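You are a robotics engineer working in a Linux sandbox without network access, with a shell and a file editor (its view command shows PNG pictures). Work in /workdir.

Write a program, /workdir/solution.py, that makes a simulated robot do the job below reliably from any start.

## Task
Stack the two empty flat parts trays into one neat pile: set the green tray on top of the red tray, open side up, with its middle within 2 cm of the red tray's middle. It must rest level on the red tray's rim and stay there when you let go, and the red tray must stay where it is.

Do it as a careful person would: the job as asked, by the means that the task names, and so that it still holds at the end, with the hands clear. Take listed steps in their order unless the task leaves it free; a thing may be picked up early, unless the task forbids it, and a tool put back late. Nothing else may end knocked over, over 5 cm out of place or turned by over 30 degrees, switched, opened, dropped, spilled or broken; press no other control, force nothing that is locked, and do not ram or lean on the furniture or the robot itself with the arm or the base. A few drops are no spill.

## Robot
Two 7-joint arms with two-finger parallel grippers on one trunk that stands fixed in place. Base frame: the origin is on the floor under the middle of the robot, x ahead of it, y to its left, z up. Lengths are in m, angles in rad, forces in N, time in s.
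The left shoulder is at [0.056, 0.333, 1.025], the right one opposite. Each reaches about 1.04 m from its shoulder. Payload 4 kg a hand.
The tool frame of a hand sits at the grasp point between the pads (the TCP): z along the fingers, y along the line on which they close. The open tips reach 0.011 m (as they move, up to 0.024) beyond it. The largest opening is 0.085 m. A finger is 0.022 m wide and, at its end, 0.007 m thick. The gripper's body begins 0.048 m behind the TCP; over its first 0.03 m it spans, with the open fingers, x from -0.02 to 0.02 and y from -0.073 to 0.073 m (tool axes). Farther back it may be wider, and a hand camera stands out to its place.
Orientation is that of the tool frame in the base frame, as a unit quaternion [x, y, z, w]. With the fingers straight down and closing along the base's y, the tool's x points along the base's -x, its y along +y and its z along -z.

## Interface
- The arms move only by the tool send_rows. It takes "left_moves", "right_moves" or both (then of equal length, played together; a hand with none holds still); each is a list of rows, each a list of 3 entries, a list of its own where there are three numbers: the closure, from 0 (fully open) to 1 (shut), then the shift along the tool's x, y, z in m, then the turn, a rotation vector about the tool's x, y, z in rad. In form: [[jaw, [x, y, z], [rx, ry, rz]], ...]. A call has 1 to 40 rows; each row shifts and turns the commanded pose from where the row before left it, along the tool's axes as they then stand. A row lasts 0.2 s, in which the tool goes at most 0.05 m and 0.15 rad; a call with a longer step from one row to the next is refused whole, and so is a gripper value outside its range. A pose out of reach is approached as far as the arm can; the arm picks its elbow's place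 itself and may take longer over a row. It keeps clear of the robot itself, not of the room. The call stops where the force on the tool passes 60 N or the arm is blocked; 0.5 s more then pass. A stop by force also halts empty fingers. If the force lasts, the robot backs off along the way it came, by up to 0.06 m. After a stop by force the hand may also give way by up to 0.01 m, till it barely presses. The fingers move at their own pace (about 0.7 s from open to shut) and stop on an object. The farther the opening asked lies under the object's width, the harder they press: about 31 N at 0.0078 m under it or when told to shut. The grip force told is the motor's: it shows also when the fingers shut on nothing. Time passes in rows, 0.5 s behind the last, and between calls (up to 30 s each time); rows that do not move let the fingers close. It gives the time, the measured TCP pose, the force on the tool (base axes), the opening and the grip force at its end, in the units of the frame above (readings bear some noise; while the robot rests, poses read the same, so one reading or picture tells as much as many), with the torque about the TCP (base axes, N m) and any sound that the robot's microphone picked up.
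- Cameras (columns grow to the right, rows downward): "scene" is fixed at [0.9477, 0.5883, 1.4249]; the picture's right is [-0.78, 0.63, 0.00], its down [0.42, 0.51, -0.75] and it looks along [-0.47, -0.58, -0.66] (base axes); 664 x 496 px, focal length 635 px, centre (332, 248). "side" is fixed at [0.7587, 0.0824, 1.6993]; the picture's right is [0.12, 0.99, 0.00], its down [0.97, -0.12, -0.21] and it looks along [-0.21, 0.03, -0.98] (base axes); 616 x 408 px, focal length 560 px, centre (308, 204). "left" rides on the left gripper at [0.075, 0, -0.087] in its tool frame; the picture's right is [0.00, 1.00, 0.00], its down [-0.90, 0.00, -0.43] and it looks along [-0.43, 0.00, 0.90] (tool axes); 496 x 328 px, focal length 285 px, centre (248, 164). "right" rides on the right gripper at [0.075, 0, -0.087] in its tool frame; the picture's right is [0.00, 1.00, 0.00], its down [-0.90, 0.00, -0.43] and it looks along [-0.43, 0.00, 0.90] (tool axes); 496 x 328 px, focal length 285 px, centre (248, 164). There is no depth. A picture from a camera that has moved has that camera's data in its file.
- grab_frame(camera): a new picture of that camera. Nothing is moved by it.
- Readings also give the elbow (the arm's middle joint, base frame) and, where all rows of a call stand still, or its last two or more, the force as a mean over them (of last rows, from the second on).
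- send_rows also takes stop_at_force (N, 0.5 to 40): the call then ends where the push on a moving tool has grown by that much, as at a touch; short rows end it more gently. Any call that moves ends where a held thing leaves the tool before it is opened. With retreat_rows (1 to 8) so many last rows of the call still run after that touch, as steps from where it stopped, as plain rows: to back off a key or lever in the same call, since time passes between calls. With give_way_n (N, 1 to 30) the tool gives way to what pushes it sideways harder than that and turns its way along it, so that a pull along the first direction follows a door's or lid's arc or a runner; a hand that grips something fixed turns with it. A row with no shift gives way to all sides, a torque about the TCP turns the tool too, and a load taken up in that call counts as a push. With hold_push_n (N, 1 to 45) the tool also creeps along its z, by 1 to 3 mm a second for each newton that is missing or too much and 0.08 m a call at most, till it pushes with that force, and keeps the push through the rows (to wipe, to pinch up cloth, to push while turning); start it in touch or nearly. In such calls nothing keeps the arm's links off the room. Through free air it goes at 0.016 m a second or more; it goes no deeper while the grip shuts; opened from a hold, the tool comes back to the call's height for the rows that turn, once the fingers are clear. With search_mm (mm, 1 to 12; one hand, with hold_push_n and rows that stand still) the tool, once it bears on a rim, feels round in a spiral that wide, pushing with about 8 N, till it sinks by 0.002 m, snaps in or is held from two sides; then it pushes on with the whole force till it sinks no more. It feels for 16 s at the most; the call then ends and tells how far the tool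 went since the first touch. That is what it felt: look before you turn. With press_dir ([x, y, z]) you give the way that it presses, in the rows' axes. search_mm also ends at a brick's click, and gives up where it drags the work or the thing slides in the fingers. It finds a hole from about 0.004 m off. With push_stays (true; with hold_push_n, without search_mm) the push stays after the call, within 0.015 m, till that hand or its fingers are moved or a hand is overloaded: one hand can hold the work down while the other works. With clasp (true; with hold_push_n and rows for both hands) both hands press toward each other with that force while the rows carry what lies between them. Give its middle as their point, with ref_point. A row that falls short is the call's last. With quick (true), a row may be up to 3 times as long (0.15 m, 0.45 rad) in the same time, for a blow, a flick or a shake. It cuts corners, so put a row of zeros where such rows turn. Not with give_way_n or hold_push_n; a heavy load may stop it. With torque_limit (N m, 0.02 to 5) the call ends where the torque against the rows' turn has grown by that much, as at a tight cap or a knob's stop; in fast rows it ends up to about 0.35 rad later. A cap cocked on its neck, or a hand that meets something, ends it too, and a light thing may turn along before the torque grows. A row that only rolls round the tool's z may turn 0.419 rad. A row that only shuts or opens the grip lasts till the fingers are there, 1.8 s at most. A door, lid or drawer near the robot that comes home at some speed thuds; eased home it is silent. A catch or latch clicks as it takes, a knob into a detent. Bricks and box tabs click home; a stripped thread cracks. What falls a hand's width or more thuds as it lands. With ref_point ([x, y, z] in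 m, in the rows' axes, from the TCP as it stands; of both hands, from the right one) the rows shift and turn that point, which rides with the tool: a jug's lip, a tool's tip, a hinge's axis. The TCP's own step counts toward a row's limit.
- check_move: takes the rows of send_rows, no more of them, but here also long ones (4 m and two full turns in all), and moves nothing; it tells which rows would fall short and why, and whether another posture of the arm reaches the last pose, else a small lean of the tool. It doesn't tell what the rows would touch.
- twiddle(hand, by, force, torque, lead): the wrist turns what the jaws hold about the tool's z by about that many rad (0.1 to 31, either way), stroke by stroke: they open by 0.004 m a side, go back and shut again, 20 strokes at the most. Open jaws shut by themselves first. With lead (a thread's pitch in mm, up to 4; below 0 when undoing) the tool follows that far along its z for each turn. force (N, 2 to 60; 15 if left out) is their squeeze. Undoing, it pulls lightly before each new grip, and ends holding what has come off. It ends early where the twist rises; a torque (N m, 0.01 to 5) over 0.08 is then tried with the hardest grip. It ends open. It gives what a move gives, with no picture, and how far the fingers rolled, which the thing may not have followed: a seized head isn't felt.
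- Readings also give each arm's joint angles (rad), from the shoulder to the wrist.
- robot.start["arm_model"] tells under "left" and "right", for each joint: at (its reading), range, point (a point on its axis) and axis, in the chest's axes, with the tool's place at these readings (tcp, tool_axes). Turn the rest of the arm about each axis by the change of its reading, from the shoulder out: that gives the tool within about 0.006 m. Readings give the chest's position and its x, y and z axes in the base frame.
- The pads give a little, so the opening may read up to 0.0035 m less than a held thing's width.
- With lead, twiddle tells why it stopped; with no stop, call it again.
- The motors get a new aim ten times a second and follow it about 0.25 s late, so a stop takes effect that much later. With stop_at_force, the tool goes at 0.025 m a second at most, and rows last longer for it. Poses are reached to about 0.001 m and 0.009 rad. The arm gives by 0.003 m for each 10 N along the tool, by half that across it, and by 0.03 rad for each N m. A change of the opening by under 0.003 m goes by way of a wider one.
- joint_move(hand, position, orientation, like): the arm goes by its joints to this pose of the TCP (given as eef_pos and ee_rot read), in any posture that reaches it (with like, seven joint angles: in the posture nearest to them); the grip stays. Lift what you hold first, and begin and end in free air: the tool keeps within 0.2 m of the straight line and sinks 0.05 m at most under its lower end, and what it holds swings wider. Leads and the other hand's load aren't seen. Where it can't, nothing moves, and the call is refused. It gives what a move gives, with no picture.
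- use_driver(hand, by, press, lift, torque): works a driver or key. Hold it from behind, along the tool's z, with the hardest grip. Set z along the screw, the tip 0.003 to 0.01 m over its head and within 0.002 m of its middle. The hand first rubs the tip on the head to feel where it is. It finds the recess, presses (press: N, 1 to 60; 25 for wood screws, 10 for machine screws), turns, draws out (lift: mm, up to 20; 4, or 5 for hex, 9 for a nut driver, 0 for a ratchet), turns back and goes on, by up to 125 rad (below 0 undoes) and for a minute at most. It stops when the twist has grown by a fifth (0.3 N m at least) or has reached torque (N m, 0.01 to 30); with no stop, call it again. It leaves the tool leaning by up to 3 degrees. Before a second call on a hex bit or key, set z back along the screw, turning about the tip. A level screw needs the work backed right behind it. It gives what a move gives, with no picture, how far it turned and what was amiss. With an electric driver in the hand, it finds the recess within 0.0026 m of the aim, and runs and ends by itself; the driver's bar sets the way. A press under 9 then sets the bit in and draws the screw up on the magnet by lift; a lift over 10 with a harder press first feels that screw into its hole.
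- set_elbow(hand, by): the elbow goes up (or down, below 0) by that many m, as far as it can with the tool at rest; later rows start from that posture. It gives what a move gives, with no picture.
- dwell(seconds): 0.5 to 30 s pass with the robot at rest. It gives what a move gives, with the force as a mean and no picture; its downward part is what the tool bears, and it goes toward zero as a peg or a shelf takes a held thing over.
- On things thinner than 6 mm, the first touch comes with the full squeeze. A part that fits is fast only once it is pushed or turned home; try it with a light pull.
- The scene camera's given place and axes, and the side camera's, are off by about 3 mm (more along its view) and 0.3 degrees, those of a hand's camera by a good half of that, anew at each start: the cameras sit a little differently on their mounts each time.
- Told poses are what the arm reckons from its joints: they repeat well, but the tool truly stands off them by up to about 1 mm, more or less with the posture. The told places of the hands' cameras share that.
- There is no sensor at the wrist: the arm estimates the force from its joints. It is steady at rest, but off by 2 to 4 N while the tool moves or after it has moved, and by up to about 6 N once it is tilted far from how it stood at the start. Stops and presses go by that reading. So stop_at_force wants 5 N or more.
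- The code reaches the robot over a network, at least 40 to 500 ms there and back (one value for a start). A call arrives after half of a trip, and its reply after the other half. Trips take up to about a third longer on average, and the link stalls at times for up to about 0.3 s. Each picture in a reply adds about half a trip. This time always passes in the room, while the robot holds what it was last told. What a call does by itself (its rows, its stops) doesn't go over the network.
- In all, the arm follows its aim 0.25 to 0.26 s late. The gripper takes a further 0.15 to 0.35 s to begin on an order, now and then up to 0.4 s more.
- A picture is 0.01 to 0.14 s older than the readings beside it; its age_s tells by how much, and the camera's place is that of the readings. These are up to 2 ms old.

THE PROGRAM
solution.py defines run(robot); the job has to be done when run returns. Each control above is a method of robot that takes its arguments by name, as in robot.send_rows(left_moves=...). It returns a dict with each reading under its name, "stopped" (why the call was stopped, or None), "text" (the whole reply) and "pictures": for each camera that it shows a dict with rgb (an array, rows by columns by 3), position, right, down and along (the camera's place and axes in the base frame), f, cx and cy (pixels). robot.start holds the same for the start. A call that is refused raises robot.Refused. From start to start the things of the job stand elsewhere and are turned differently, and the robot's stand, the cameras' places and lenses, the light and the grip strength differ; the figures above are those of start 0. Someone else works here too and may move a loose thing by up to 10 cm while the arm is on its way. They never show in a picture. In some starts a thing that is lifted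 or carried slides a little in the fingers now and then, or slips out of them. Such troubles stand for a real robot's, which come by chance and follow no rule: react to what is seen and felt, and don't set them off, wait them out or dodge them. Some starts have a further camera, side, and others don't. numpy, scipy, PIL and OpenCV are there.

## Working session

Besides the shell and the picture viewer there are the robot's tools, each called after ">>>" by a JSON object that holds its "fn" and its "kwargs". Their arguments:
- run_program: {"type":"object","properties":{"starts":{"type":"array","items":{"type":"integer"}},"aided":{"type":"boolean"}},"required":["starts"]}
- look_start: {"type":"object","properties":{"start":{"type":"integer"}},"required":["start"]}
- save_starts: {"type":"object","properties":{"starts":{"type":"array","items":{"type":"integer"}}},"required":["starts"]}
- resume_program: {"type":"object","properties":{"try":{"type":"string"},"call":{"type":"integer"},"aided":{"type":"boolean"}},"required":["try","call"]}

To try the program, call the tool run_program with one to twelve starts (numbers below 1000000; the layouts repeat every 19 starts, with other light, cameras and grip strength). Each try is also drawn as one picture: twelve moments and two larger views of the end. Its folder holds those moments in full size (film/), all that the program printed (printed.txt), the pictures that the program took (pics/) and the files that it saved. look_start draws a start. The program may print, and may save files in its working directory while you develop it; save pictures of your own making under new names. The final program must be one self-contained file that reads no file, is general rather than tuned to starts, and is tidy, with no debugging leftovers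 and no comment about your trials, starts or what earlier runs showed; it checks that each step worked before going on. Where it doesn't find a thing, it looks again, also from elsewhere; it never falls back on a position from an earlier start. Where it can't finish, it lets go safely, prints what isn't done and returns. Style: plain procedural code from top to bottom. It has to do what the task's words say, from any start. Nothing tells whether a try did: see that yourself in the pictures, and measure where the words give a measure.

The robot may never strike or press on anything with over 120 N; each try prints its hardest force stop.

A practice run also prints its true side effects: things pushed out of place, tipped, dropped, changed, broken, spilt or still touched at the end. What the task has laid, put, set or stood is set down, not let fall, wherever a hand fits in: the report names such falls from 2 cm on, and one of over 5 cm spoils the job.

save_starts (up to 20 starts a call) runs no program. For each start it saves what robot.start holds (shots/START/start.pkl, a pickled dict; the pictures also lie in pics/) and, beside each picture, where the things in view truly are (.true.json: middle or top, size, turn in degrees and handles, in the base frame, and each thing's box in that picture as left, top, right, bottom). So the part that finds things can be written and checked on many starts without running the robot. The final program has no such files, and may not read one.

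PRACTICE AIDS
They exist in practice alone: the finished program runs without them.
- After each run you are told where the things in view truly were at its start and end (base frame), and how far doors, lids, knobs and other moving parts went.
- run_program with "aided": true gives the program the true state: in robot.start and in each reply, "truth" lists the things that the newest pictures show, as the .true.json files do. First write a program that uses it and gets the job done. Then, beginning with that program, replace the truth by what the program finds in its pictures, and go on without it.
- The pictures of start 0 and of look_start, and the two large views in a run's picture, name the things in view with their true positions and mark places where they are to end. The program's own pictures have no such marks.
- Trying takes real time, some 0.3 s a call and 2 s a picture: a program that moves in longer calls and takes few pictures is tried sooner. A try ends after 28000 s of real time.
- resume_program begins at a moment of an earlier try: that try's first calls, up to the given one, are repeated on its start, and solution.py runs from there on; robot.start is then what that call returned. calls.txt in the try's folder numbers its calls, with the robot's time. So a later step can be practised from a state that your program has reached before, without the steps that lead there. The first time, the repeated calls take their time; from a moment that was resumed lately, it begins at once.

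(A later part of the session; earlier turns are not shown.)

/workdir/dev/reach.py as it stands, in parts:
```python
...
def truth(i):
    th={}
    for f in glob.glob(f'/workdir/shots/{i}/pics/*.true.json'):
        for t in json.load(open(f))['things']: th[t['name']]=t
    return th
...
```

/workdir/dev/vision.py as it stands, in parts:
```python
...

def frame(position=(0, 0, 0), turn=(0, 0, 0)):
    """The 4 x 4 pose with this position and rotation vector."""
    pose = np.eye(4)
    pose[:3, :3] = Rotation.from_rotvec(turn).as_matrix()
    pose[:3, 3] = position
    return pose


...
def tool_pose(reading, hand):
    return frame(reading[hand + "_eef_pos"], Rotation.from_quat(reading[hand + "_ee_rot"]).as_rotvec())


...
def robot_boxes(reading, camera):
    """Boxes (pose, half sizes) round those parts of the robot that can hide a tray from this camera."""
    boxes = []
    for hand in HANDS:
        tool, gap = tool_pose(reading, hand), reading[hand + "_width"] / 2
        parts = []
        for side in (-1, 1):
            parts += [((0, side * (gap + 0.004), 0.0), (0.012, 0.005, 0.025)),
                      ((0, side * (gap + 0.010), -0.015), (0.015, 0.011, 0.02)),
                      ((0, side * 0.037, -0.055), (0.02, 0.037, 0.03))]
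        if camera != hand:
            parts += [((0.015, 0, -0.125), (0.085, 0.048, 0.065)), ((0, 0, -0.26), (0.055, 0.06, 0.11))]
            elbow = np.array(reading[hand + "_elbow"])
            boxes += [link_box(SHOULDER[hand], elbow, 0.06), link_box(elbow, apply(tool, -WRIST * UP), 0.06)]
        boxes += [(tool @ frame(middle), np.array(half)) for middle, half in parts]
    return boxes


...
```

```bash
cd /workdir; cat > solution.py <<'E'
"""Stack the green parts tray on the red one.

The trays are as wide as the open jaws, so a hand pinches the middle of one wall, leaning along that wall where
it needs the reach. Tray poses come from fitting a tray's outline to the colour edges in all pictures at once.
A tray's pose has its origin in the tray's middle, x along its length and z through its open side.
"""
import cv2
import numpy as np
from scipy.ndimage import map_coordinates
from scipy.optimize import least_squares
from scipy.spatial.transform import Rotation

# The trays. The outline runs along the bevelled rim or foot, each given as (inset, height above the middle).
LENGTH, WIDTH, HEIGHT, WALL, CORNER = 0.120, 0.085, 0.022, 0.003, 0.010
RIM_EDGE, FOOT_EDGE = (0.0, 0.0105), (0.001, -0.0095)

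# The robot.
HANDS = ("left", "right")
SHOULDER = {"left": np.array([0.06, 0.33, 1.025]), "right": np.array([0.06, -0.33, 1.025])}
UPPER_ARM, FOREARM, WRIST = 0.421, 0.314, 0.310
TIP, FINGER = 0.024, 0.022
OPEN, AJAR, SHUT = 0.0, 0.6, 1.0

# The moves.
HOVER = 0.12        # back along the fingers from a pinch, for a view of the whole tray
ABOVE = 0.035       # up from a pinch, with the finger tips clear of the rim
CARRY = 0.042       # of the carried tray's foot above the bench
GAP = 0.010         # left under the tray before it is lowered by touch
ROUNDS = 12

# The space in which trays are looked for.
CELL = 0.005
GRID = np.stack(np.meshgrid(np.arange(0.35, 1.25, CELL), np.arange(-0.9, 0.9, CELL), [0.0], indexing="ij"), -1)[:, :, 0]
BENCH_HEIGHTS = np.arange(0.6, 1.0, 0.025)

# How far a tray may be from its expected pose: shift (m) and turn (rad) in its own axes.
FREE = [0.01, 0.01, 0.01, 0.1, 0.1, 0.05]
LEVEL = [0.01, 0.01, 0.01, 0.001, 0.001, 0.05]
ON_BENCH = [0.01, 0.01, 0.002, 0.001, 0.001, 0.05]

UP = np.array([0.0, 0.0, 1.0])


class Setback(Exception):
    """A step did not work; the job starts over from a new look."""


# ---------------------------------------------------------------- geometry

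def frame(position=(0, 0, 0), turn=(0, 0, 0)):
    """The 4 x 4 pose with this position and rotation vector."""
    pose = np.eye(4)
    pose[:3, :3] = Rotation.from_rotvec(turn).as_matrix()
    pose[:3, 3] = position
    return pose


def level_pose(x, y, z, yaw):
    """A level pose, or an array of them."""
    x, y, z, yaw = np.broadcast_arrays(x, y, z, yaw)
    cos, sin, zero = np.cos(yaw), np.sin(yaw), np.zeros(yaw.shape)
    entries = [cos, -sin, zero, x, sin, cos, zero, y, zero, zero, zero + 1, z, zero, zero, zero, zero + 1]
    return np.stack(entries, -1).reshape(yaw.shape + (4, 4))


def at_height(pose, z):
    return level_pose(pose[..., 0, 3], pose[..., 1, 3], z, yaw_of(pose))


def shifted(pose, shift):
    moved = pose.copy()
    moved[..., :3, 3] += shift
    return moved


def apply(pose, points):
    return points @ pose[:3, :3].T + pose[:3, 3]


def wrap(angle, period=2 * np.pi):
    return (angle + period / 2) % period - period / 2


def yaw_of(pose):
    return np.arctan2(pose[..., 1, 0], pose[..., 0, 0])


def tilt_of(pose):
    return np.arccos(np.clip(pose[2, 2], -1, 1))


def turn_between(first, second):
    return Rotation.from_matrix(first[:3, :3].T @ second[:3, :3]).as_rotvec()


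def is_near(first, second, distance, angle):
    return (np.linalg.norm(first[:3, 3] - second[:3, 3]) < distance
            and np.linalg.norm(turn_between(first, second)) < angle)


def tool_pose(reading, hand):
    return frame(reading[hand + "_eef_pos"], Rotation.from_quat(reading[hand + "_ee_rot"]).as_rotvec())


def tray_wall(index):
    """Outward normal, direction, distance from the middle and half length of a wall, in tray axes."""
    axes = level_pose(0, 0, 0, index * np.pi / 2)
    depth, span = (WIDTH / 2, LENGTH / 2) if index % 2 else (LENGTH / 2, WIDTH / 2)
    return axes[:3, 0], axes[:3, 1], depth, span


def link_box(start, end, radius):
    turn = Rotation.align_vectors([end - start], [UP])[0].as_rotvec()
    return frame((start + end) / 2, turn), np.array([radius, radius, np.linalg.norm(end - start) / 2 + radius])


def robot_boxes(reading, camera):
    """Boxes (pose, half sizes) round those parts of the robot that can hide a tray from this camera."""
    boxes = []
    for hand in HANDS:
        tool, gap = tool_pose(reading, hand), reading[hand + "_width"] / 2
        parts = []
        for side in (-1, 1):
            parts += [((0, side * (gap + 0.003), 0), (0.012, 0.006, 0.025)),
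                      ((0, side * (gap + 0.010), -0.015), (0.015, 0.011, 0.02)),
                      ((0, side * 0.037, -0.055), (0.02, 0.037, 0.03))]
        if camera != hand:
            parts += [((0.015, 0, -0.125), (0.085, 0.048, 0.065)), ((0, 0, -0.26), (0.055, 0.06, 0.11))]
            elbow = np.array(reading[hand + "_elbow"])
            boxes += [link_box(SHOULDER[hand], elbow, 0.06), link_box(elbow, apply(tool, -WRIST * UP), 0.06)]
        boxes += [(tool @ frame(middle), np.array(half)) for middle, half in parts]
    return boxes


def hidden(eye, points, boxes):
    """Which points have one of the boxes between themselves and the eye."""
    result = np.zeros(points.shape[:-1], bool)
    for pose, half in boxes:
        origin = (eye - pose[:3, 3]) @ pose[:3, :3]
        rays = (points - eye) @ pose[:3, :3] + 1e-12
        near, far = (-half - origin) / rays, (half - origin) / rays
        enter, leave = np.minimum(near, far).max(axis=-1), np.maximum(near, far).min(axis=-1)
        result |= (enter < leave) & (enter < 1) & (leave > 0)
    return result


# ---------------------------------------------------------------- pictures

def make_view(camera, picture, reading):
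    """A picture's camera model, its colour tests (above 0 where they hold) and the part that the robot leaves free."""
    red, green, blue = cv2.split(cv2.GaussianBlur(picture["rgb"].astype(np.float32), (0, 0), 0.7))
    axes = Rotation.from_matrix(np.column_stack([picture["right"], picture["down"], picture["along"]]))
    pose = frame(picture["position"], axes.as_rotvec())
    centre = np.array([picture["cx"], picture["cy"]]) - 0.5
    height, width = red.shape
    columns, rows = np.meshgrid(np.arange(1.5, width, 4) - centre[0], np.arange(1.5, height, 4) - centre[1])
    rays = 2 * np.dstack([columns / picture["f"], rows / picture["f"], np.ones(rows.shape)])
    free = ~hidden(pose[:3, 3], apply(pose, rays), robot_boxes(reading, camera))
    free = cv2.resize(free.astype(np.float32), (width, height))
    free[:4] = free[-4:] = free[:, :4] = free[:, -4:] = 0
    return {"on_hand": camera in HANDS, "pose": pose, "f": picture["f"], "centre": centre, "free": free,
            "is": {"green": (green - np.maximum(red, blue)) / (green + 15) - 0.11,
                   "red": (red - green - 1.5 * np.abs(green - blue)) / (red + 15) - 0.2,
                   "bench": (blue - green) / (blue + 15) + 0.02},
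            "chroma": {"green": green - (red + blue) / 2, "red": red - 1.5 * green + 0.5 * blue}}


def project(view, points):
    local = (points - view["pose"][:3, 3]) @ view["pose"][:3, :3]
    return view["centre"] + view["f"] * local[..., :2] / np.maximum(local[..., 2:], 1e-3)


def sample(image, pixels):
    return map_coordinates(image, [pixels[..., 1], pixels[..., 0]], order=1, mode="nearest")


def outline(pose, eye):
    """Points of a tray's outline as seen from the eye, and the outline's direction there, in tray axes."""
    points, directions = [], []
    eye = apply(np.linalg.inv(pose), eye)
    for out, along, depth, span in map(tray_wall, range(4)):
        inset, height = FOOT_EDGE if eye @ out > depth else RIM_EDGE
        for place in np.linspace(CORNER - span, span - CORNER, int(span / 0.002)):
            points.append(out * (depth - inset) + along * place + UP * height)
            directions.append(along)
    return np.array(points), np.array(directions)


def find_edges(view, colour, poses, reach):
    """Where a tray's colour ends within reach of its outline: tray points, pixels, normals and the count tried."""
    pose, eye = poses[colour], view["pose"][:3, 3]
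    points, directions = outline(pose, eye)
    half = np.array([LENGTH + 0.004, WIDTH + 0.004, HEIGHT]) / 2
    others = [(poses[other], half) for other in poses if other != colour]
    pixels = project(view, apply(pose, points))
    seen = (sample(view["free"], pixels) > 0.9) & ~hidden(eye, apply(pose, points), others)
    points, directions, pixels = points[seen], directions[seen], pixels[seen]
    normals = (project(view, apply(pose, points + 0.001 * directions)) - pixels)[:, ::-1] * [1, -1]
    normals /= np.linalg.norm(normals, axis=1, keepdims=True)
    normals *= np.sign(np.sum(normals * (pixels - project(view, pose[:3, 3])), axis=1, keepdims=True))

    span = 3 + reach * view["f"] / np.linalg.norm(pose[:3, 3] - eye)
    steps = np.arange(-span, span, 0.5)
    inside = sample(view["is"][colour], pixels[:, None] + steps[:, None] * normals[:, None]) > 0
    ends = inside[:, :-5] & inside[:, 2:-3] & ~inside[:, 3:-2] & ~inside[:, 5:]
    pixels += steps[2:-3][np.argmin(np.where(ends, np.abs(steps[2:-3]), np.inf), axis=1)][:, None] * normals

    steps = np.arange(-2.5, 2.6, 0.5)
    profile = sample(view["chroma"][colour], pixels[:, None] + steps[:, None] * normals[:, None])
    slopes = np.maximum(-np.diff(profile, axis=1), 0) ** 3 + 1e-9
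    pixels += (slopes @ (steps[1:] - 0.25) / slopes.sum(axis=1))[:, None] * normals
    found = ends.any(axis=1) & (sample(view["free"], pixels) > 0.9)
    return points[found], pixels[found], normals[found], len(points)


def fit(views, guesses, spreads):
    """Fit the trays to their edges. Gives the poses and, for each tray, how many outline points met an edge and
    how many were in sight. The hand's camera is the reference; the fixed ones may shift a little to agree."""
    colours = list(guesses)
    camera_spreads = [[1e-5] * 6 + [0.3] if view["on_hand"] else [0.005] * 3 + [0.006] * 3 + [0.4] for view in views]
    scale = np.concatenate([spreads[colour] for colour in colours] + camera_spreads)

    def unpack(x):
        trays, cameras = np.split(x * scale, [6 * len(colours)])
        return ({c: guesses[c] @ frame(d[:3], d[3:]) for c, d in zip(colours, trays.reshape(-1, 6))},
                [dict(v, pose=v["pose"] @ frame(d[:3], d[3:6]), bleed=d[6])
                 for v, d in zip(views, cameras.reshape(-1, 7))])

    def misses(x, edges):
        poses, cameras = unpack(x)
        return [np.sum((project(cameras[i], apply(poses[c], points)) - pixels) * normals, axis=1) + cameras[i]["bleed"]
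                for (i, c), (points, pixels, normals, _) in edges.items()]

    def residuals(x, edges, slack):
        miss = np.concatenate(misses(x, edges))
        return np.concatenate([0.7 * np.sign(miss) * np.sqrt(slack * np.log1p((miss / slack) ** 2)), x])

    x = np.zeros(len(scale))
    for reach in (0.016, 0.012, 0.006, 0.003, 0.002):
        poses, cameras = unpack(x)
        edges = {(i, c): find_edges(view, c, poses, reach) for i, view in enumerate(cameras) for c in colours}
        x = least_squares(residuals, x, args=(edges, 350 * reach), max_nfev=15, ftol=1e-3).x
    support = {colour: np.zeros(2) for colour in colours}
    for (i, colour), miss in zip(edges, misses(x, edges)):
        support[colour] += [np.sum(np.abs(miss) < 1.5), edges[i, colour][3]]
    return unpack(x)[0], support


def is_confirmed(support):
    return support[1] >= 20 and support[0] >= 0.8 * support[1]


def is_refuted(support):
    return support[1] >= 20 and support[0] < 0.8 * support[1]


def search(views, colour, heights, spread, others):
    """Find a tray anywhere at these heights, or None: match its footprint to the colour as seen from above, then
    keep the best match whose outline fits. The others are known trays that may hide it."""
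    matches = []
    for z in heights:
        evidence = np.zeros(GRID.shape[:2], np.float32)
        for view in views:
            pixels = project(view, GRID + z * UP)
            other_colour = np.where(sample(view["is"]["green"], pixels) > 0, 0, -1)
            evidence += sample(view["free"], pixels) * np.where(sample(view["is"][colour], pixels) > 0, 1, other_colour)
        x, y = np.mgrid[-20:21, -20:21] * CELL
        for yaw in np.arange(0, np.pi, np.pi / 18):
            outside = np.maximum(np.abs(x * np.cos(yaw) + y * np.sin(yaw)) - LENGTH / 2,
                                 np.abs(y * np.cos(yaw) - x * np.sin(yaw)) - WIDTH / 2)
            footprint = np.select([outside < 0.003, outside < 0.010, outside < 0.025], [1, 0, -0.7]).astype(np.float32)
            score = cv2.filter2D(evidence, -1, footprint, borderType=cv2.BORDER_CONSTANT)
            cell = np.unravel_index(np.argmax(score), score.shape)
            matches.append((score[cell], level_pose(GRID[cell][0], GRID[cell][1], z, yaw)))
    tried = []
    for _, guess in sorted(matches, key=lambda match: -match[0]):
        if len(tried) < 8 and not any(is_near(guess, earlier, 0.02, 0.2) for earlier in tried):
            tried.append(guess)
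            poses, support = fit(views, {**others, colour: guess}, {"green": FREE, "red": LEVEL, colour: spread})
            if is_confirmed(support[colour]) and support[colour][0] >= 35:
                return poses[colour]
    return None


def map_bench(views, trays):
    """For each cell of the grid, its distance from the nearest thing but the green tray, and from the bench's edge."""
    points = GRID + (trays["red"][2, 3] - HEIGHT / 2) * UP
    by_green = np.linalg.norm(points - trays["green"][:3, 3], axis=-1) < 0.11
    bare = np.zeros(GRID.shape[:2], bool)
    for view in views:
        pixels = project(view, points)
        fits = (sample(view["is"]["bench"], pixels) > 0) | by_green & (sample(view["is"]["green"], pixels) > -0.15)
        bare |= fits & (sample(view["free"], pixels) > 0.9)
    bare = cv2.morphologyEx(bare.astype(np.uint8), cv2.MORPH_CLOSE, np.ones((2, 2)))
    bench = cv2.morphologyEx(bare, cv2.MORPH_CLOSE, np.ones((31, 31)))
    return [CELL * cv2.distanceTransform(area, cv2.DIST_L2, 5) for area in (bare, bench)]


def map_value(grid_map, points):
    return sample(grid_map, (points - GRID[0, 0])[..., 1::-1] / CELL)


# ---------------------------------------------------------------- looking

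def look(job, hands):
    """Let the arms settle, then take a view from these hands and from each fixed camera."""
    job["now"] = job["robot"].dwell(seconds=0.5)
    cameras = list(hands) + [name for name in job["robot"].start["pictures"] if name not in HANDS]
    return [make_view(name, job["robot"].grab_frame(camera=name)["pictures"][name], job["now"]) for name in cameras]


def locate(job, views):
    """Update the poses of both trays; one that isn't where it was is searched for. Tells which ones are seen."""
    trays, spreads = dict(job["trays"]), {"green": FREE, "red": ON_BENCH}
    poses, support = fit(views, trays, spreads)
    for colour, lifts in (("green", (0, HEIGHT, CARRY)), ("red", (0,))):
        if not is_confirmed(support[colour]):
            others = {other: poses[other] for other in poses if other != colour and is_confirmed(support[other])}
            found = search(views, colour, job["bench"] + HEIGHT / 2 + np.array(lifts), spreads[colour], others)
            if found is not None:
                flipped = abs(wrap(yaw_of(found) - yaw_of(trays[colour]))) > np.pi / 2
                trays[colour] = found @ frame(turn=UP * np.pi * flipped)
                poses, support = fit(views, trays, spreads)
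    trays["red"] = at_height(poses["red"], job["bench"] + HEIGHT / 2)
    if tilt_of(poses["green"]) < np.radians(2.5):
        trays["green"] = at_height(poses["green"], poses["green"][2, 3])
        poses, support = fit(views, trays, dict(spreads, green=LEVEL))
    job["trays"].update({colour: poses[colour] for colour in poses if is_confirmed(support[colour])})
    return support


def first_sight(job, views):
    """Find both trays and the bench's height with nothing known yet."""
    green = search(views, "green", BENCH_HEIGHTS, LEVEL, {})
    if green is not None:
        red = search(views, "red", [green[2, 3]], LEVEL, {"green": green})
        if red is not None:
            job["bench"] = (green[2, 3] + red[2, 3] - HEIGHT) / 2
            job["trays"] = {"green": green, "red": red}


def survey(job):
    """Find both trays and the free bench: from where the arms are, with them aside, then from above the bench."""
    lookouts = [None, "aside"] + [(hand, azimuth) for hand in HANDS for azimuth in (0.0, -0.45, 0.45)]
    for lookout in lookouts:
        if lookout == "aside":
            for hand in HANDS:
                swing_aside(job, hand)
        elif lookout:
            hand, azimuth = lookout
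            pose = level_pose(0, 0, 0, azimuth) @ frame(turn=(0, -0.6, 0)) @ frame(turn=(np.pi, 0, 0))
            get_ready(job, hand, shifted(pose, SHOULDER[hand] + 0.7 * np.array([np.cos(azimuth), np.sin(azimuth), 0])))
        views = look(job, [job["hand"]] if job["hand"] else [])
        if not job["trays"]:
            first_sight(job, views)
        if job["trays"] and all(map(is_confirmed, locate(job, views).values())):
            job["room"], job["edge"] = map_bench(views, job["trays"])
            return
    raise Setback("the trays are not both in sight")


def is_stacked(job, tolerance):
    green, red = job["trays"]["green"], job["trays"]["red"]
    offset = green[:3, 3] - red[:3, 3]
    skew = abs(wrap(yaw_of(green) - yaw_of(red), np.pi)) - job["skew"]
    return (np.hypot(*offset[:2]) < tolerance and abs(offset[2] - HEIGHT) < 0.006
            and tilt_of(green) < np.radians(2.5) and skew < 10 * tolerance)


# ---------------------------------------------------------------- planning

def make_pinches():
    """Tool poses, in tray axes, that pinch the middle of a wall, with the camera on the hand's upper side."""
    pinches, costs = [], []
    for out, along, depth, _ in map(tray_wall, range(4)):
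        for ahead in (along, -along):
            for lean in np.radians(np.arange(0, 56, 5)):
                x, z = ahead * np.cos(lean) + UP * np.sin(lean), ahead * np.sin(lean) - UP * np.cos(lean)
                lowest_corner = (out * (depth - WALL / 2) + UP * (WALL + 0.004 - HEIGHT / 2)
                                 - ahead * FINGER / 2 * np.cos(2 * lean))
                pinch = frame(lowest_corner + x * FINGER / 2 - z * TIP)
                pinch[:3, :3] = np.column_stack([x, np.cross(z, x), z])
                pinches.append(pinch)
                costs.append(1.2 * lean ** 2 + 10 * depth)
    return np.array(pinches), np.array(costs)


def hover_pose(tool):
    return shifted(tool, -HOVER * tool[..., :3, 2])


def beside(goal, pinch):
    """A tray pose short of the goal from which the hand's camera sees three sides of what lies at the goal."""
    shift = -0.045 * np.sign(np.sum(pinch[..., :3, 1] * pinch[..., :3, 3], -1))[..., None] * pinch[..., :3, 1]
    shift -= 0.03 * pinch[..., :3, 2] * [1, 1, 0]
    return goal @ level_pose(shift[..., 0], shift[..., 1], 0, 0)


def strain(hand, tool, reach):
    """How awkward tool poses are with the elbow up: a stretched arm, a straight or twisted wrist. Out of reach: inf."""
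    wrist = tool[..., :3, 3] - WRIST * tool[..., :3, 2] - SHOULDER[hand]
    distance, azimuth = np.linalg.norm(wrist, axis=-1), np.arctan2(wrist[..., 1], wrist[..., 0])
    cosine = (FOREARM ** 2 + distance ** 2 - UPPER_ARM ** 2) / (2 * FOREARM * distance)
    pitch = np.arcsin(wrist[..., 2] / distance) - np.arccos(np.clip(cosine, -1, 1))
    outward = tool[..., 0, 2] * np.cos(azimuth) + tool[..., 1, 2] * np.sin(azimuth)
    bend = outward * np.sin(pitch) - tool[..., 2, 2] * np.cos(pitch)
    twist = np.abs(wrap(yaw_of(tool) - azimuth))
    cost = 8 * np.maximum(distance - 0.69, 0) + 2 * np.maximum(0.4 - bend, 0) + 0.1 * twist
    return np.where((distance < reach) & (bend > 0.05) & (twist < 1.9), cost, np.inf)


def pick_costs(job, hand, tray, pinch):
    """The cost of pinching trays at these poses; inf where the hand would meet the red tray or the bench."""
    tool = tray @ pinch
    sections = ((0.022, 0.011, 0.026), (0.0, 0.011, 0.03), (-0.02, 0.02, 0.045), (-0.05, 0.02, 0.065))
    corners = [(x, y, z, 1) for z, thick, wide in sections for x in (-thick, thick) for y in (-wide, 0, wide)]
    x, y, z, _ = np.moveaxis(np.linalg.inv(job["trays"]["red"]) @ tool @ np.transpose(corners), -2, 0)
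    in_red = (np.abs(x) < LENGTH / 2 + 0.006) & (np.abs(y) < WIDTH / 2 + 0.006) & (z < HEIGHT / 2)
    blocked = np.any(in_red | (z < -HEIGHT / 2 - 0.004), axis=-1)
    crowded = map_value(job["room"], tool[..., :3, 3] + TIP * tool[..., :3, 2]) < 0.035
    awkward = np.maximum(strain(hand, tool, 0.72), strain(hand, hover_pose(tool), 0.72))
    return np.where(blocked, np.inf, awkward + 0.2 * crowded)


def carry_costs(job, hand, tray, goal, pinch, reach):
    """The cost of carrying trays to these goals; it grows where the way passes near the bench's edge."""
    z = job["bench"] + HEIGHT / 2 + CARRY
    stop = beside(at_height(goal, z), pinch)
    turn = wrap(yaw_of(goal) - yaw_of(tray))
    worst = strain(hand, shifted(goal, ABOVE * UP) @ pinch, reach)
    for part in (0, 0.25, 0.5, 0.75, 1):
        place = (1 - part) * tray[..., :3, 3] + part * stop[..., :3, 3]
        on_way = level_pose(place[..., 0], place[..., 1], z, yaw_of(tray) + part * turn)
        worst = np.maximum(worst, strain(hand, on_way @ pinch, reach))
    return worst + 0.1 * np.abs(turn) + 20 * np.maximum(0.07 - map_value(job["edge"], stop[..., :3, 3]), 0)


def stack_goals(job):
    """The poses for the green tray on the red one: either way round, and askew only if the job allows it."""
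    red = job["trays"]["red"]
    turns = np.array([0, np.pi])[:, None] + np.unique([-job["skew"], job["skew"]])
    return level_pose(red[0, 3], red[1, 3], red[2, 3] + HEIGHT, yaw_of(red) + turns.ravel())


def bench_goals(job):
    """Poses for the green tray on the roomiest parts of the bench near it."""
    green, red = job["trays"]["green"][:3, 3], job["trays"]["red"][:3, 3]
    spots = GRID[::4, ::4].reshape(-1, 3) + (job["bench"] + HEIGHT / 2) * UP
    spots = spots[(np.linalg.norm(spots - green, axis=1) < 0.3) & (np.linalg.norm(spots - red, axis=1) > 0.18)]
    room = map_value(job["room"], spots)
    spots = spots[room >= min(0.095, 0.9 * room.max())]
    spots = spots[::1 + len(spots) // 40]
    return level_pose(spots[:, :1], spots[:, 1:2], spots[:, 2:], np.arange(12) * np.pi / 6).reshape(-1, 4, 4)


def plan(job):
    """Choose hand, pinch and goal. Where no pinch suits both trays, the goal is a place for a change of grip;
    where the red tray can't be reached in line with its walls at all, the green one may go on askew."""
    pinches, pinch_costs = make_pinches()

    def costs(trays, goals):
        trays, goals = trays[..., None, :, :], goals[..., None, :, :]
        return np.stack([pinch_costs + pick_costs(job, hand, trays, pinches)
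                         + carry_costs(job, hand, trays, goals, pinches, 0.72) for hand in HANDS], -2)

    green = job["trays"]["green"]
    for job["skew"] in np.radians([0, 15, 30, 45]):
        for final in (True, False):
            goals = stack_goals(job) if final else bench_goals(job)
            total = costs(green, goals) + job["failed"]
            if not final:
                onward = costs(goals[:, None], stack_goals(job)).min(axis=(1, 2, 3))
                total += (onward + 2 * np.linalg.norm(goals[:, :3, 3] - green[:3, 3], axis=1))[:, None, None]
            if np.isfinite(total.min()):
                goal, hand, pinch = np.unravel_index(np.argmin(total), total.shape)
                job["choice"] = hand, pinch
                return HANDS[hand], pinches[pinch], goals[goal], final
    raise Setback("no pinch reaches both trays")


# ---------------------------------------------------------------- moving

def rows_between(start, goal, jaw, step, turn_step, pivot):
    """Rows from one tool pose to another in which the pivot, a pose in tool axes, goes straight and turns evenly."""
    first, last = start @ pivot, goal @ pivot
    shift, turn = last[:3, 3] - first[:3, 3], turn_between(first, last)
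    angle = np.linalg.norm(turn)
    count = int(max((np.linalg.norm(shift) + angle * np.linalg.norm(pivot[:3, 3])) / step, angle / turn_step)) + 1
    poses = [shifted(first @ frame(turn=part * turn), part * shift) @ np.linalg.inv(pivot)
             for part in np.linspace(0, 1, count + 1)]
    return [[jaw, (np.linalg.inv(a) @ b)[:3, 3].tolist(), turn_between(a, b).tolist()] for a, b in zip(poses, poses[1:])]


def travel(job, hand, goal, jaw, step=0.035, pivot=np.eye(4), **guard):
    """Send the tool toward a pose. Gives the reason if the robot stopped on the way."""
    rows = rows_between(tool_pose(job["now"], hand), goal, jaw, step, 0.11, pivot)
    for first in range(0, len(rows), 40):
        job["now"] = job["robot"].send_rows(**{hand + "_moves": rows[first:first + 40]}, **guard)
        if job["now"]["stopped"]:
            break
    return job["now"]["stopped"]


def go(job, hand, goal, jaw, step=0.035, pivot=np.eye(4)):
    """Bring the tool to a pose, and check that it got there and still holds what it held."""
    for _ in range(3):
        stopped = travel(job, hand, goal, jaw, step, pivot)
        if jaw == SHUT:
            check_hold(job, hand)
        if stopped:
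            raise Setback(stopped)
        if is_near(tool_pose(job["now"], hand), goal, 0.004, 0.025):
            return
    job["failed"][job["choice"]] = np.inf
    raise Setback(f"the {hand} hand did not get to its pose")


def set_jaws(job, hand, jaw):
    job["now"] = job["robot"].send_rows(**{hand + "_moves": [[jaw, [0, 0, 0], [0, 0, 0]]]})


def is_holding(job, hand):
    return 0.001 < job["now"][hand + "_width"] < 0.006 and job["now"][hand + "_finger_force"] > 5


def check_hold(job, hand):
    if not is_holding(job, hand):
        raise Setback("the green tray is not between the fingers")


def ready_pose(hand, tool):
    """The tool's orientation, high over the bench and drawn back toward the shoulder."""
    wrist = (tool[:3, 3] - WRIST * tool[:3, 2] - SHOULDER[hand]) * [1, 1, 0]
    pose = shifted(tool, -wrist * max(0.0, 1 - 0.53 / np.linalg.norm(wrist)))
    pose[2, 3] = max(1.02, tool[2, 3])
    return pose


def swing_aside(job, hand):
    """Turn an idle arm outward about its shoulder."""
    tool, outward = tool_pose(job["now"], hand), np.sign(SHOULDER[hand][1])
    x, y, _ = tool[:3, 3] - SHOULDER[hand]
    swing = 0.55 - outward * np.arctan2(y, x)
    if swing > 0.1:
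        axis = frame(SHOULDER[hand])
        goal = axis @ frame(turn=UP * outward * swing) @ np.linalg.inv(axis) @ tool
        stopped = travel(job, hand, goal, OPEN, 0.045, np.linalg.inv(tool) @ axis)
        if stopped:
            raise Setback(stopped)


def get_ready(job, hand, tool):
    """Clear the other arm away and bring this one, elbow up, to the ready pose for this tool pose."""
    swing_aside(job, HANDS[hand == "left"])
    job["hand"], pose = hand, ready_pose(hand, tool)
    x, y, _ = apply(pose, -WRIST * UP) - SHOULDER[hand]
    shoulder_turn = np.arctan2(y, x) * job["robot"].start["arm_model"][hand]["axis"][0][2]
    job["now"] = job["robot"].joint_move(hand=hand, position=pose[:3, 3].tolist(),
                                         orientation=Rotation.from_matrix(pose[:3, :3]).as_quat().tolist(),
                                         like=[float(shoulder_turn), 0.55, 0.0, 1.3, 0.0, 0.9, 0.0])
    if job["now"]["stopped"]:
        raise Setback(job["now"]["stopped"])


def can_follow(job, hand, poses):
    """Ask the robot whether the tool can pass through these poses from where it is."""
    poses = [tool_pose(job["now"], hand)] + poses
    rows = [row for a, b in zip(poses, poses[1:]) for row in rows_between(a, b, OPEN, 0.2, 0.6, np.eye(4))]
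    return hand + " hand would fall short" not in job["robot"].check_move(**{hand + "_moves": rows})


# ---------------------------------------------------------------- the steps of the job

def see_green(job, hand):
    """Look at the green tray while it lies free. Lying on the bench, it also shows the bench's height."""
    support = locate(job, look(job, [hand]))
    if not is_confirmed(support["green"]):
        raise Setback("the green tray is not in sight")
    green = job["trays"]["green"]
    if tilt_of(green) < np.radians(2.5) and green[2, 3] < job["bench"] + HEIGHT + 0.002:
        job["bench"] = green[2, 3] - HEIGHT / 2
        job["trays"]["red"] = at_height(job["trays"]["red"], green[2, 3])
    return support


def approach(job, hand, pinch):
    """Hover over the green tray and check that both trays are still where the plan has them."""
    planned = dict(job["trays"])
    get_ready(job, hand, planned["green"] @ pinch)
    go(job, hand, hover_pose(planned["green"] @ pinch), OPEN)
    see_green(job, hand)
    for colour, pose in planned.items():
        if not is_near(job["trays"][colour], pose, 0.025, 0.15):
            raise Setback(f"the {colour} tray is not where it was")


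def pick_up(job, hand, pinch, goal):
    """Pinch the green tray's wall and lift the tray, level, to the carrying height."""
    z = job["bench"] + HEIGHT / 2 + CARRY
    green = job["trays"]["green"]
    way = [green, at_height(green, z), beside(at_height(goal, z), pinch), goal]
    if not can_follow(job, hand, [pose @ pinch for pose in way]):
        job["failed"][job["choice"]] = np.inf
        raise Setback("the arm can't make the planned move")
    go(job, hand, green @ frame(ABOVE * UP) @ pinch, AJAR)
    see_green(job, hand)
    if not is_near(job["trays"]["green"], green, 0.008, 0.08):
        raise Setback("the green tray is not where it was")
    green = job["trays"]["green"]
    touched = travel(job, hand, green @ pinch, AJAR, 0.005, stop_at_force=8)
    if not is_near(tool_pose(job["now"], hand), green @ pinch, 0.007, 0.05):
        raise Setback("the fingers did not get down beside the wall")
    if touched:
        go(job, hand, shifted(tool_pose(job["now"], hand), 0.003 * UP), AJAR)
    set_jaws(job, hand, SHUT)
    check_hold(job, hand)
    job["grip"] = np.linalg.inv(green) @ tool_pose(job["now"], hand)
    move_tray(job, hand, at_height(green, z), 0.01)


def move_tray(job, hand, pose, step):
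    go(job, hand, pose @ job["grip"], SHUT, step, np.linalg.inv(job["grip"]))


def see_held(job, hand):
    """Measure how the green tray sits in the fingers, and where the red one is. Tells if red has been lost."""
    views = look(job, [hand])
    check_hold(job, hand)
    tool, red = tool_pose(job["now"], hand), job["trays"]["red"]
    job["trays"]["green"] = tool @ np.linalg.inv(job["grip"])
    support = locate(job, views)
    if not is_confirmed(support["green"]):
        raise Setback("the green tray is not seen in the fingers")
    job["grip"] = np.linalg.inv(job["trays"]["green"]) @ tool
    if is_refuted(support["red"]):
        raise Setback("the red tray is not where it was")
    return red


def lower_to_touch(job, hand, depth):
    """Lower the held tray by up to this depth, till it bears on something. Tells whether it does."""
    goal = shifted(tool_pose(job["now"], hand), -depth * UP)
    return bool(travel(job, hand, goal, SHUT, 0.002, stop_at_force=5.5))


def release(job, hand):
    """Open the fingers, raise them clear of the wall and draw back to where the hand's camera sees the tray."""
    set_jaws(job, hand, AJAR)
    tool = tool_pose(job["now"], hand)
    job["grip"] = None
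    travel(job, hand, shifted(tool, ABOVE * UP), AJAR, 0.01)
    travel(job, hand, hover_pose(tool), OPEN)


def best_goal(job, hand, goals):
    """The goal that is easiest to reach with the present grip, or None."""
    green = tool_pose(job["now"], hand) @ np.linalg.inv(job["grip"])
    costs = carry_costs(job, hand, green, goals, job["grip"], 0.73)
    costs += 2 * np.linalg.norm(goals[:, :3, 3] - green[:3, 3], axis=1)
    return goals[np.argmin(costs)] if np.isfinite(costs.min()) else None


def put_on_bench(job, hand, goal):
    move_tray(job, hand, shifted(goal, CARRY * UP), 0.02)
    see_held(job, hand)
    move_tray(job, hand, shifted(goal, GAP * UP), 0.008)
    lower_to_touch(job, hand, GAP + 0.012)
    check_hold(job, hand)
    if (tool_pose(job["now"], hand) @ np.linalg.inv(job["grip"]))[2, 3] > goal[2, 3] + 0.008:
        raise Setback("the green tray did not get down to the bench")


def put_on_red(job, hand):
    """Bring the green tray beside the red one, then over it, then down; a failed check repeats from the first."""
    for _ in range(5):
        goal = best_goal(job, hand, stack_goals(job))
        if goal is None:
            raise Setback("the red tray is out of reach with this grip")
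        high = goal[2, 3] - HEIGHT + CARRY
        move_tray(job, hand, at_height(job["trays"]["green"], high), 0.01)
        move_tray(job, hand, beside(at_height(goal, high), job["grip"]), 0.02)
        if not is_near(see_held(job, hand), job["trays"]["red"], 0.02, 0.15):
            continue
        red = job["trays"]["red"]
        goal = min(stack_goals(job), key=lambda pose: np.linalg.norm(turn_between(pose, goal)))
        move_tray(job, hand, shifted(goal, GAP * UP), 0.012)
        see_held(job, hand)
        if not is_near(job["trays"]["red"], red, 0.004, 0.04):
            continue
        move_tray(job, hand, shifted(goal, GAP / 2 * UP), 0.004)
        lower_to_touch(job, hand, GAP / 2 + 0.010)
        see_held(job, hand)
        if is_near(job["trays"]["red"], red, 0.004, 0.04) and is_near(job["trays"]["green"], goal, 0.004, 0.06):
            return
    raise Setback("the green tray could not be lined up with the red one")


def withdraw(job):
    """Set down what the working hand still holds, on the free bench if it can, and bring the hand clear."""
    hand = job["hand"]
    if hand is None:
        return
    if job["grip"] is not None and is_holding(job, hand):
        try:
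            job["trays"]["green"] = tool_pose(job["now"], hand) @ np.linalg.inv(job["grip"])
            goal = best_goal(job, hand, bench_goals(job))
            if goal is not None:
                move_tray(job, hand, at_height(job["trays"]["green"], goal[2, 3] + CARRY), 0.01)
                move_tray(job, hand, shifted(goal, CARRY * UP), 0.02)
        except Setback as setback:
            print("Setting the tray down where it is:", setback)
        if is_holding(job, hand):
            lower_to_touch(job, hand, CARRY + 0.015)
    if job["now"][hand + "_width"] < 0.06:
        release(job, hand)
    travel(job, hand, ready_pose(hand, tool_pose(job["now"], hand)), OPEN)


def work(job, tolerance):
    """One round: look, plan, and move the green tray once. Tells whether the pile is seen to stand."""
    survey(job)
    hand, pinch, goal, final = plan(job)
    approach(job, hand, pinch)
    if is_stacked(job, tolerance):
        return True
    pick_up(job, hand, pinch, goal)
    see_held(job, hand)
    if final:
        put_on_red(job, hand)
    else:
        put_on_bench(job, hand, goal)
    release(job, hand)
    job["failed"][:] = 0
    support = see_green(job, hand)
    return not is_refuted(support["red"]) and is_stacked(job, tolerance)


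def run(robot):
    job = {"robot": robot, "now": robot.start, "trays": {}, "hand": None, "grip": None, "skew": 0.0, "choice": (0, 0),
           "failed": np.zeros((len(HANDS), len(make_pinches()[0])))}
    for attempt in range(ROUNDS):
        done = False
        try:
            done = work(job, 0.007 if attempt < ROUNDS // 2 else 0.015)
        except Setback as setback:
            print("Starting over:", setback)
        except robot.Refused as refusal:
            job["failed"][job["choice"]] = np.inf
            print("Starting over after a refused move:", refusal)
        withdraw(job)
        if done:
            print("Done: the green tray rests level on the red tray's rim.")
            return
    print("Not done: the green tray is not stacked on the red tray.")
E
cat > dev/t3.py <<'E'
import sys,pickle,time; sys.path.insert(0,'.'); sys.path.insert(0,'dev')
from solution import *
from reach import truth
np.set_printoptions(precision=1,suppress=True,linewidth=200)
def e(p,t): return np.r_[(p[:3,3]-t['centre'])*1e3,np.degrees(wrap(yaw_of(p)-np.radians(t['yaw']),np.pi))]
tiles=[]
for i in map(int,sys.argv[2].split(',')) if len(sys.argv)>2 else range(19):
    s=pickle.load(open(f'shots/{i}/start.pkl','rb'));th=truth(i)
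    views=[make_view(c,s['pictures'][c],s) for c in sys.argv[1].split(',') if c in s['pictures']]
    job={'trays':{},'skew':0,'failed':np.zeros((2,96))};t=time.time()
    first_sight(job,views)
    if not job['trays']: print(i,'NOT FOUND');continue
    sup=locate(job,views);job['room'],job['edge']=map_bench(views,job['trays']);t1=time.time()
    hand,pinch,goal,final=plan(job)
    k=job['choice'][1]
    print(i,e(job['trays']['green'],th['pass tray']),e(job['trays']['red'],th['reject tray']),*sup.values(),hand,'wall',k//24,'lean',k%12*5,final,job['skew'],(goal[:2,3]*100).round(),round(t1-t,1),round(time.time()-t1,1))
    im=np.dstack([np.clip(job['room']*2500,0,255),np.clip(job['edge']*2500,0,255)*.5,(job['room']>0)*120]).astype(np.uint8)
    c=((goal[:3,3]-GRID[0,0])/CELL).astype(int);cv2.circle(im,(int(c[1]),int(c[0])),14,(255,255,255));tiles.append(im)
tiles+=[tiles[0]*0]*(20-len(tiles))
cv2.imwrite('pics/maps.png',np.vstack([np.hstack(tiles[k:k+4]) for k in range(0,20,4)]))
E
python3 dev/t3.py scene
```

```text
0 [-5.  -3.6 -9.7  0.1] [-3.6  1.3 -5.  -0.3] [102. 102.] [84. 84.] left wall 3 lean 25 True 0.0 [72. 30.] 1.1 0.0
1 [  5.4 -11.7 -22.8   0. ] [  4.2  -4.4 -17.    0.4] [102. 102.] [102. 102.] right wall 0 lean 35 False 0.0 [81. -8.] 1.1 0.4
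2 [ -5.3  17.6 -36.1  -0. ] [ -7.   32.8 -48.8  -0.6] [102. 102.] [102. 102.] right wall 0 lean 20 False 0.0 [ 75. -16.] 1.1 0.3
3 [-2.   0.4  7.8 -0.3] [-0.4  2.6 10.7 -0.5] [102. 102.] [102. 102.] left wall 0 lean 5 True 0.0 [77. 27.] 1.1 0.0
4 [-15.4   7.1 -29.2  -0.3] [ -4.8   8.5 -23.4  -0.3] [101. 102.] [102. 102.] left wall 0 lean 35 True 0.0 [90. 11.] 1.1 0.0
5 [ -5.7  13.4 -41.9   0.1] [-17.4  43.4 -58.2   0.7] [102. 102.] [102. 102.] left wall 1 lean 45 True 0.0 [72. 33.] 1.0 0.0
6 [  6.2  15.3 -26.3  -0.3] [  2.1   7.  -17.5  -0.3] [102. 102.] [102. 102.] right wall 0 lean 35 True 0.0 [73. -2.] 1.1 0.0Traceback (most recent call last):
  File "/workdir/dev/t3.py", line 14, in <module>
    hand,pinch,goal,final=plan(job)
                          ~~~~^^^^^
  File "/workdir/solution.py", line 478, in plan
    raise Setback("no pinch reaches both trays")
solution.Setback: no pinch reaches both trays
```

View /workdir/pics/maps.png

```text
The path /workdir/pics/maps.png does not exist. Please provide a valid path.
```

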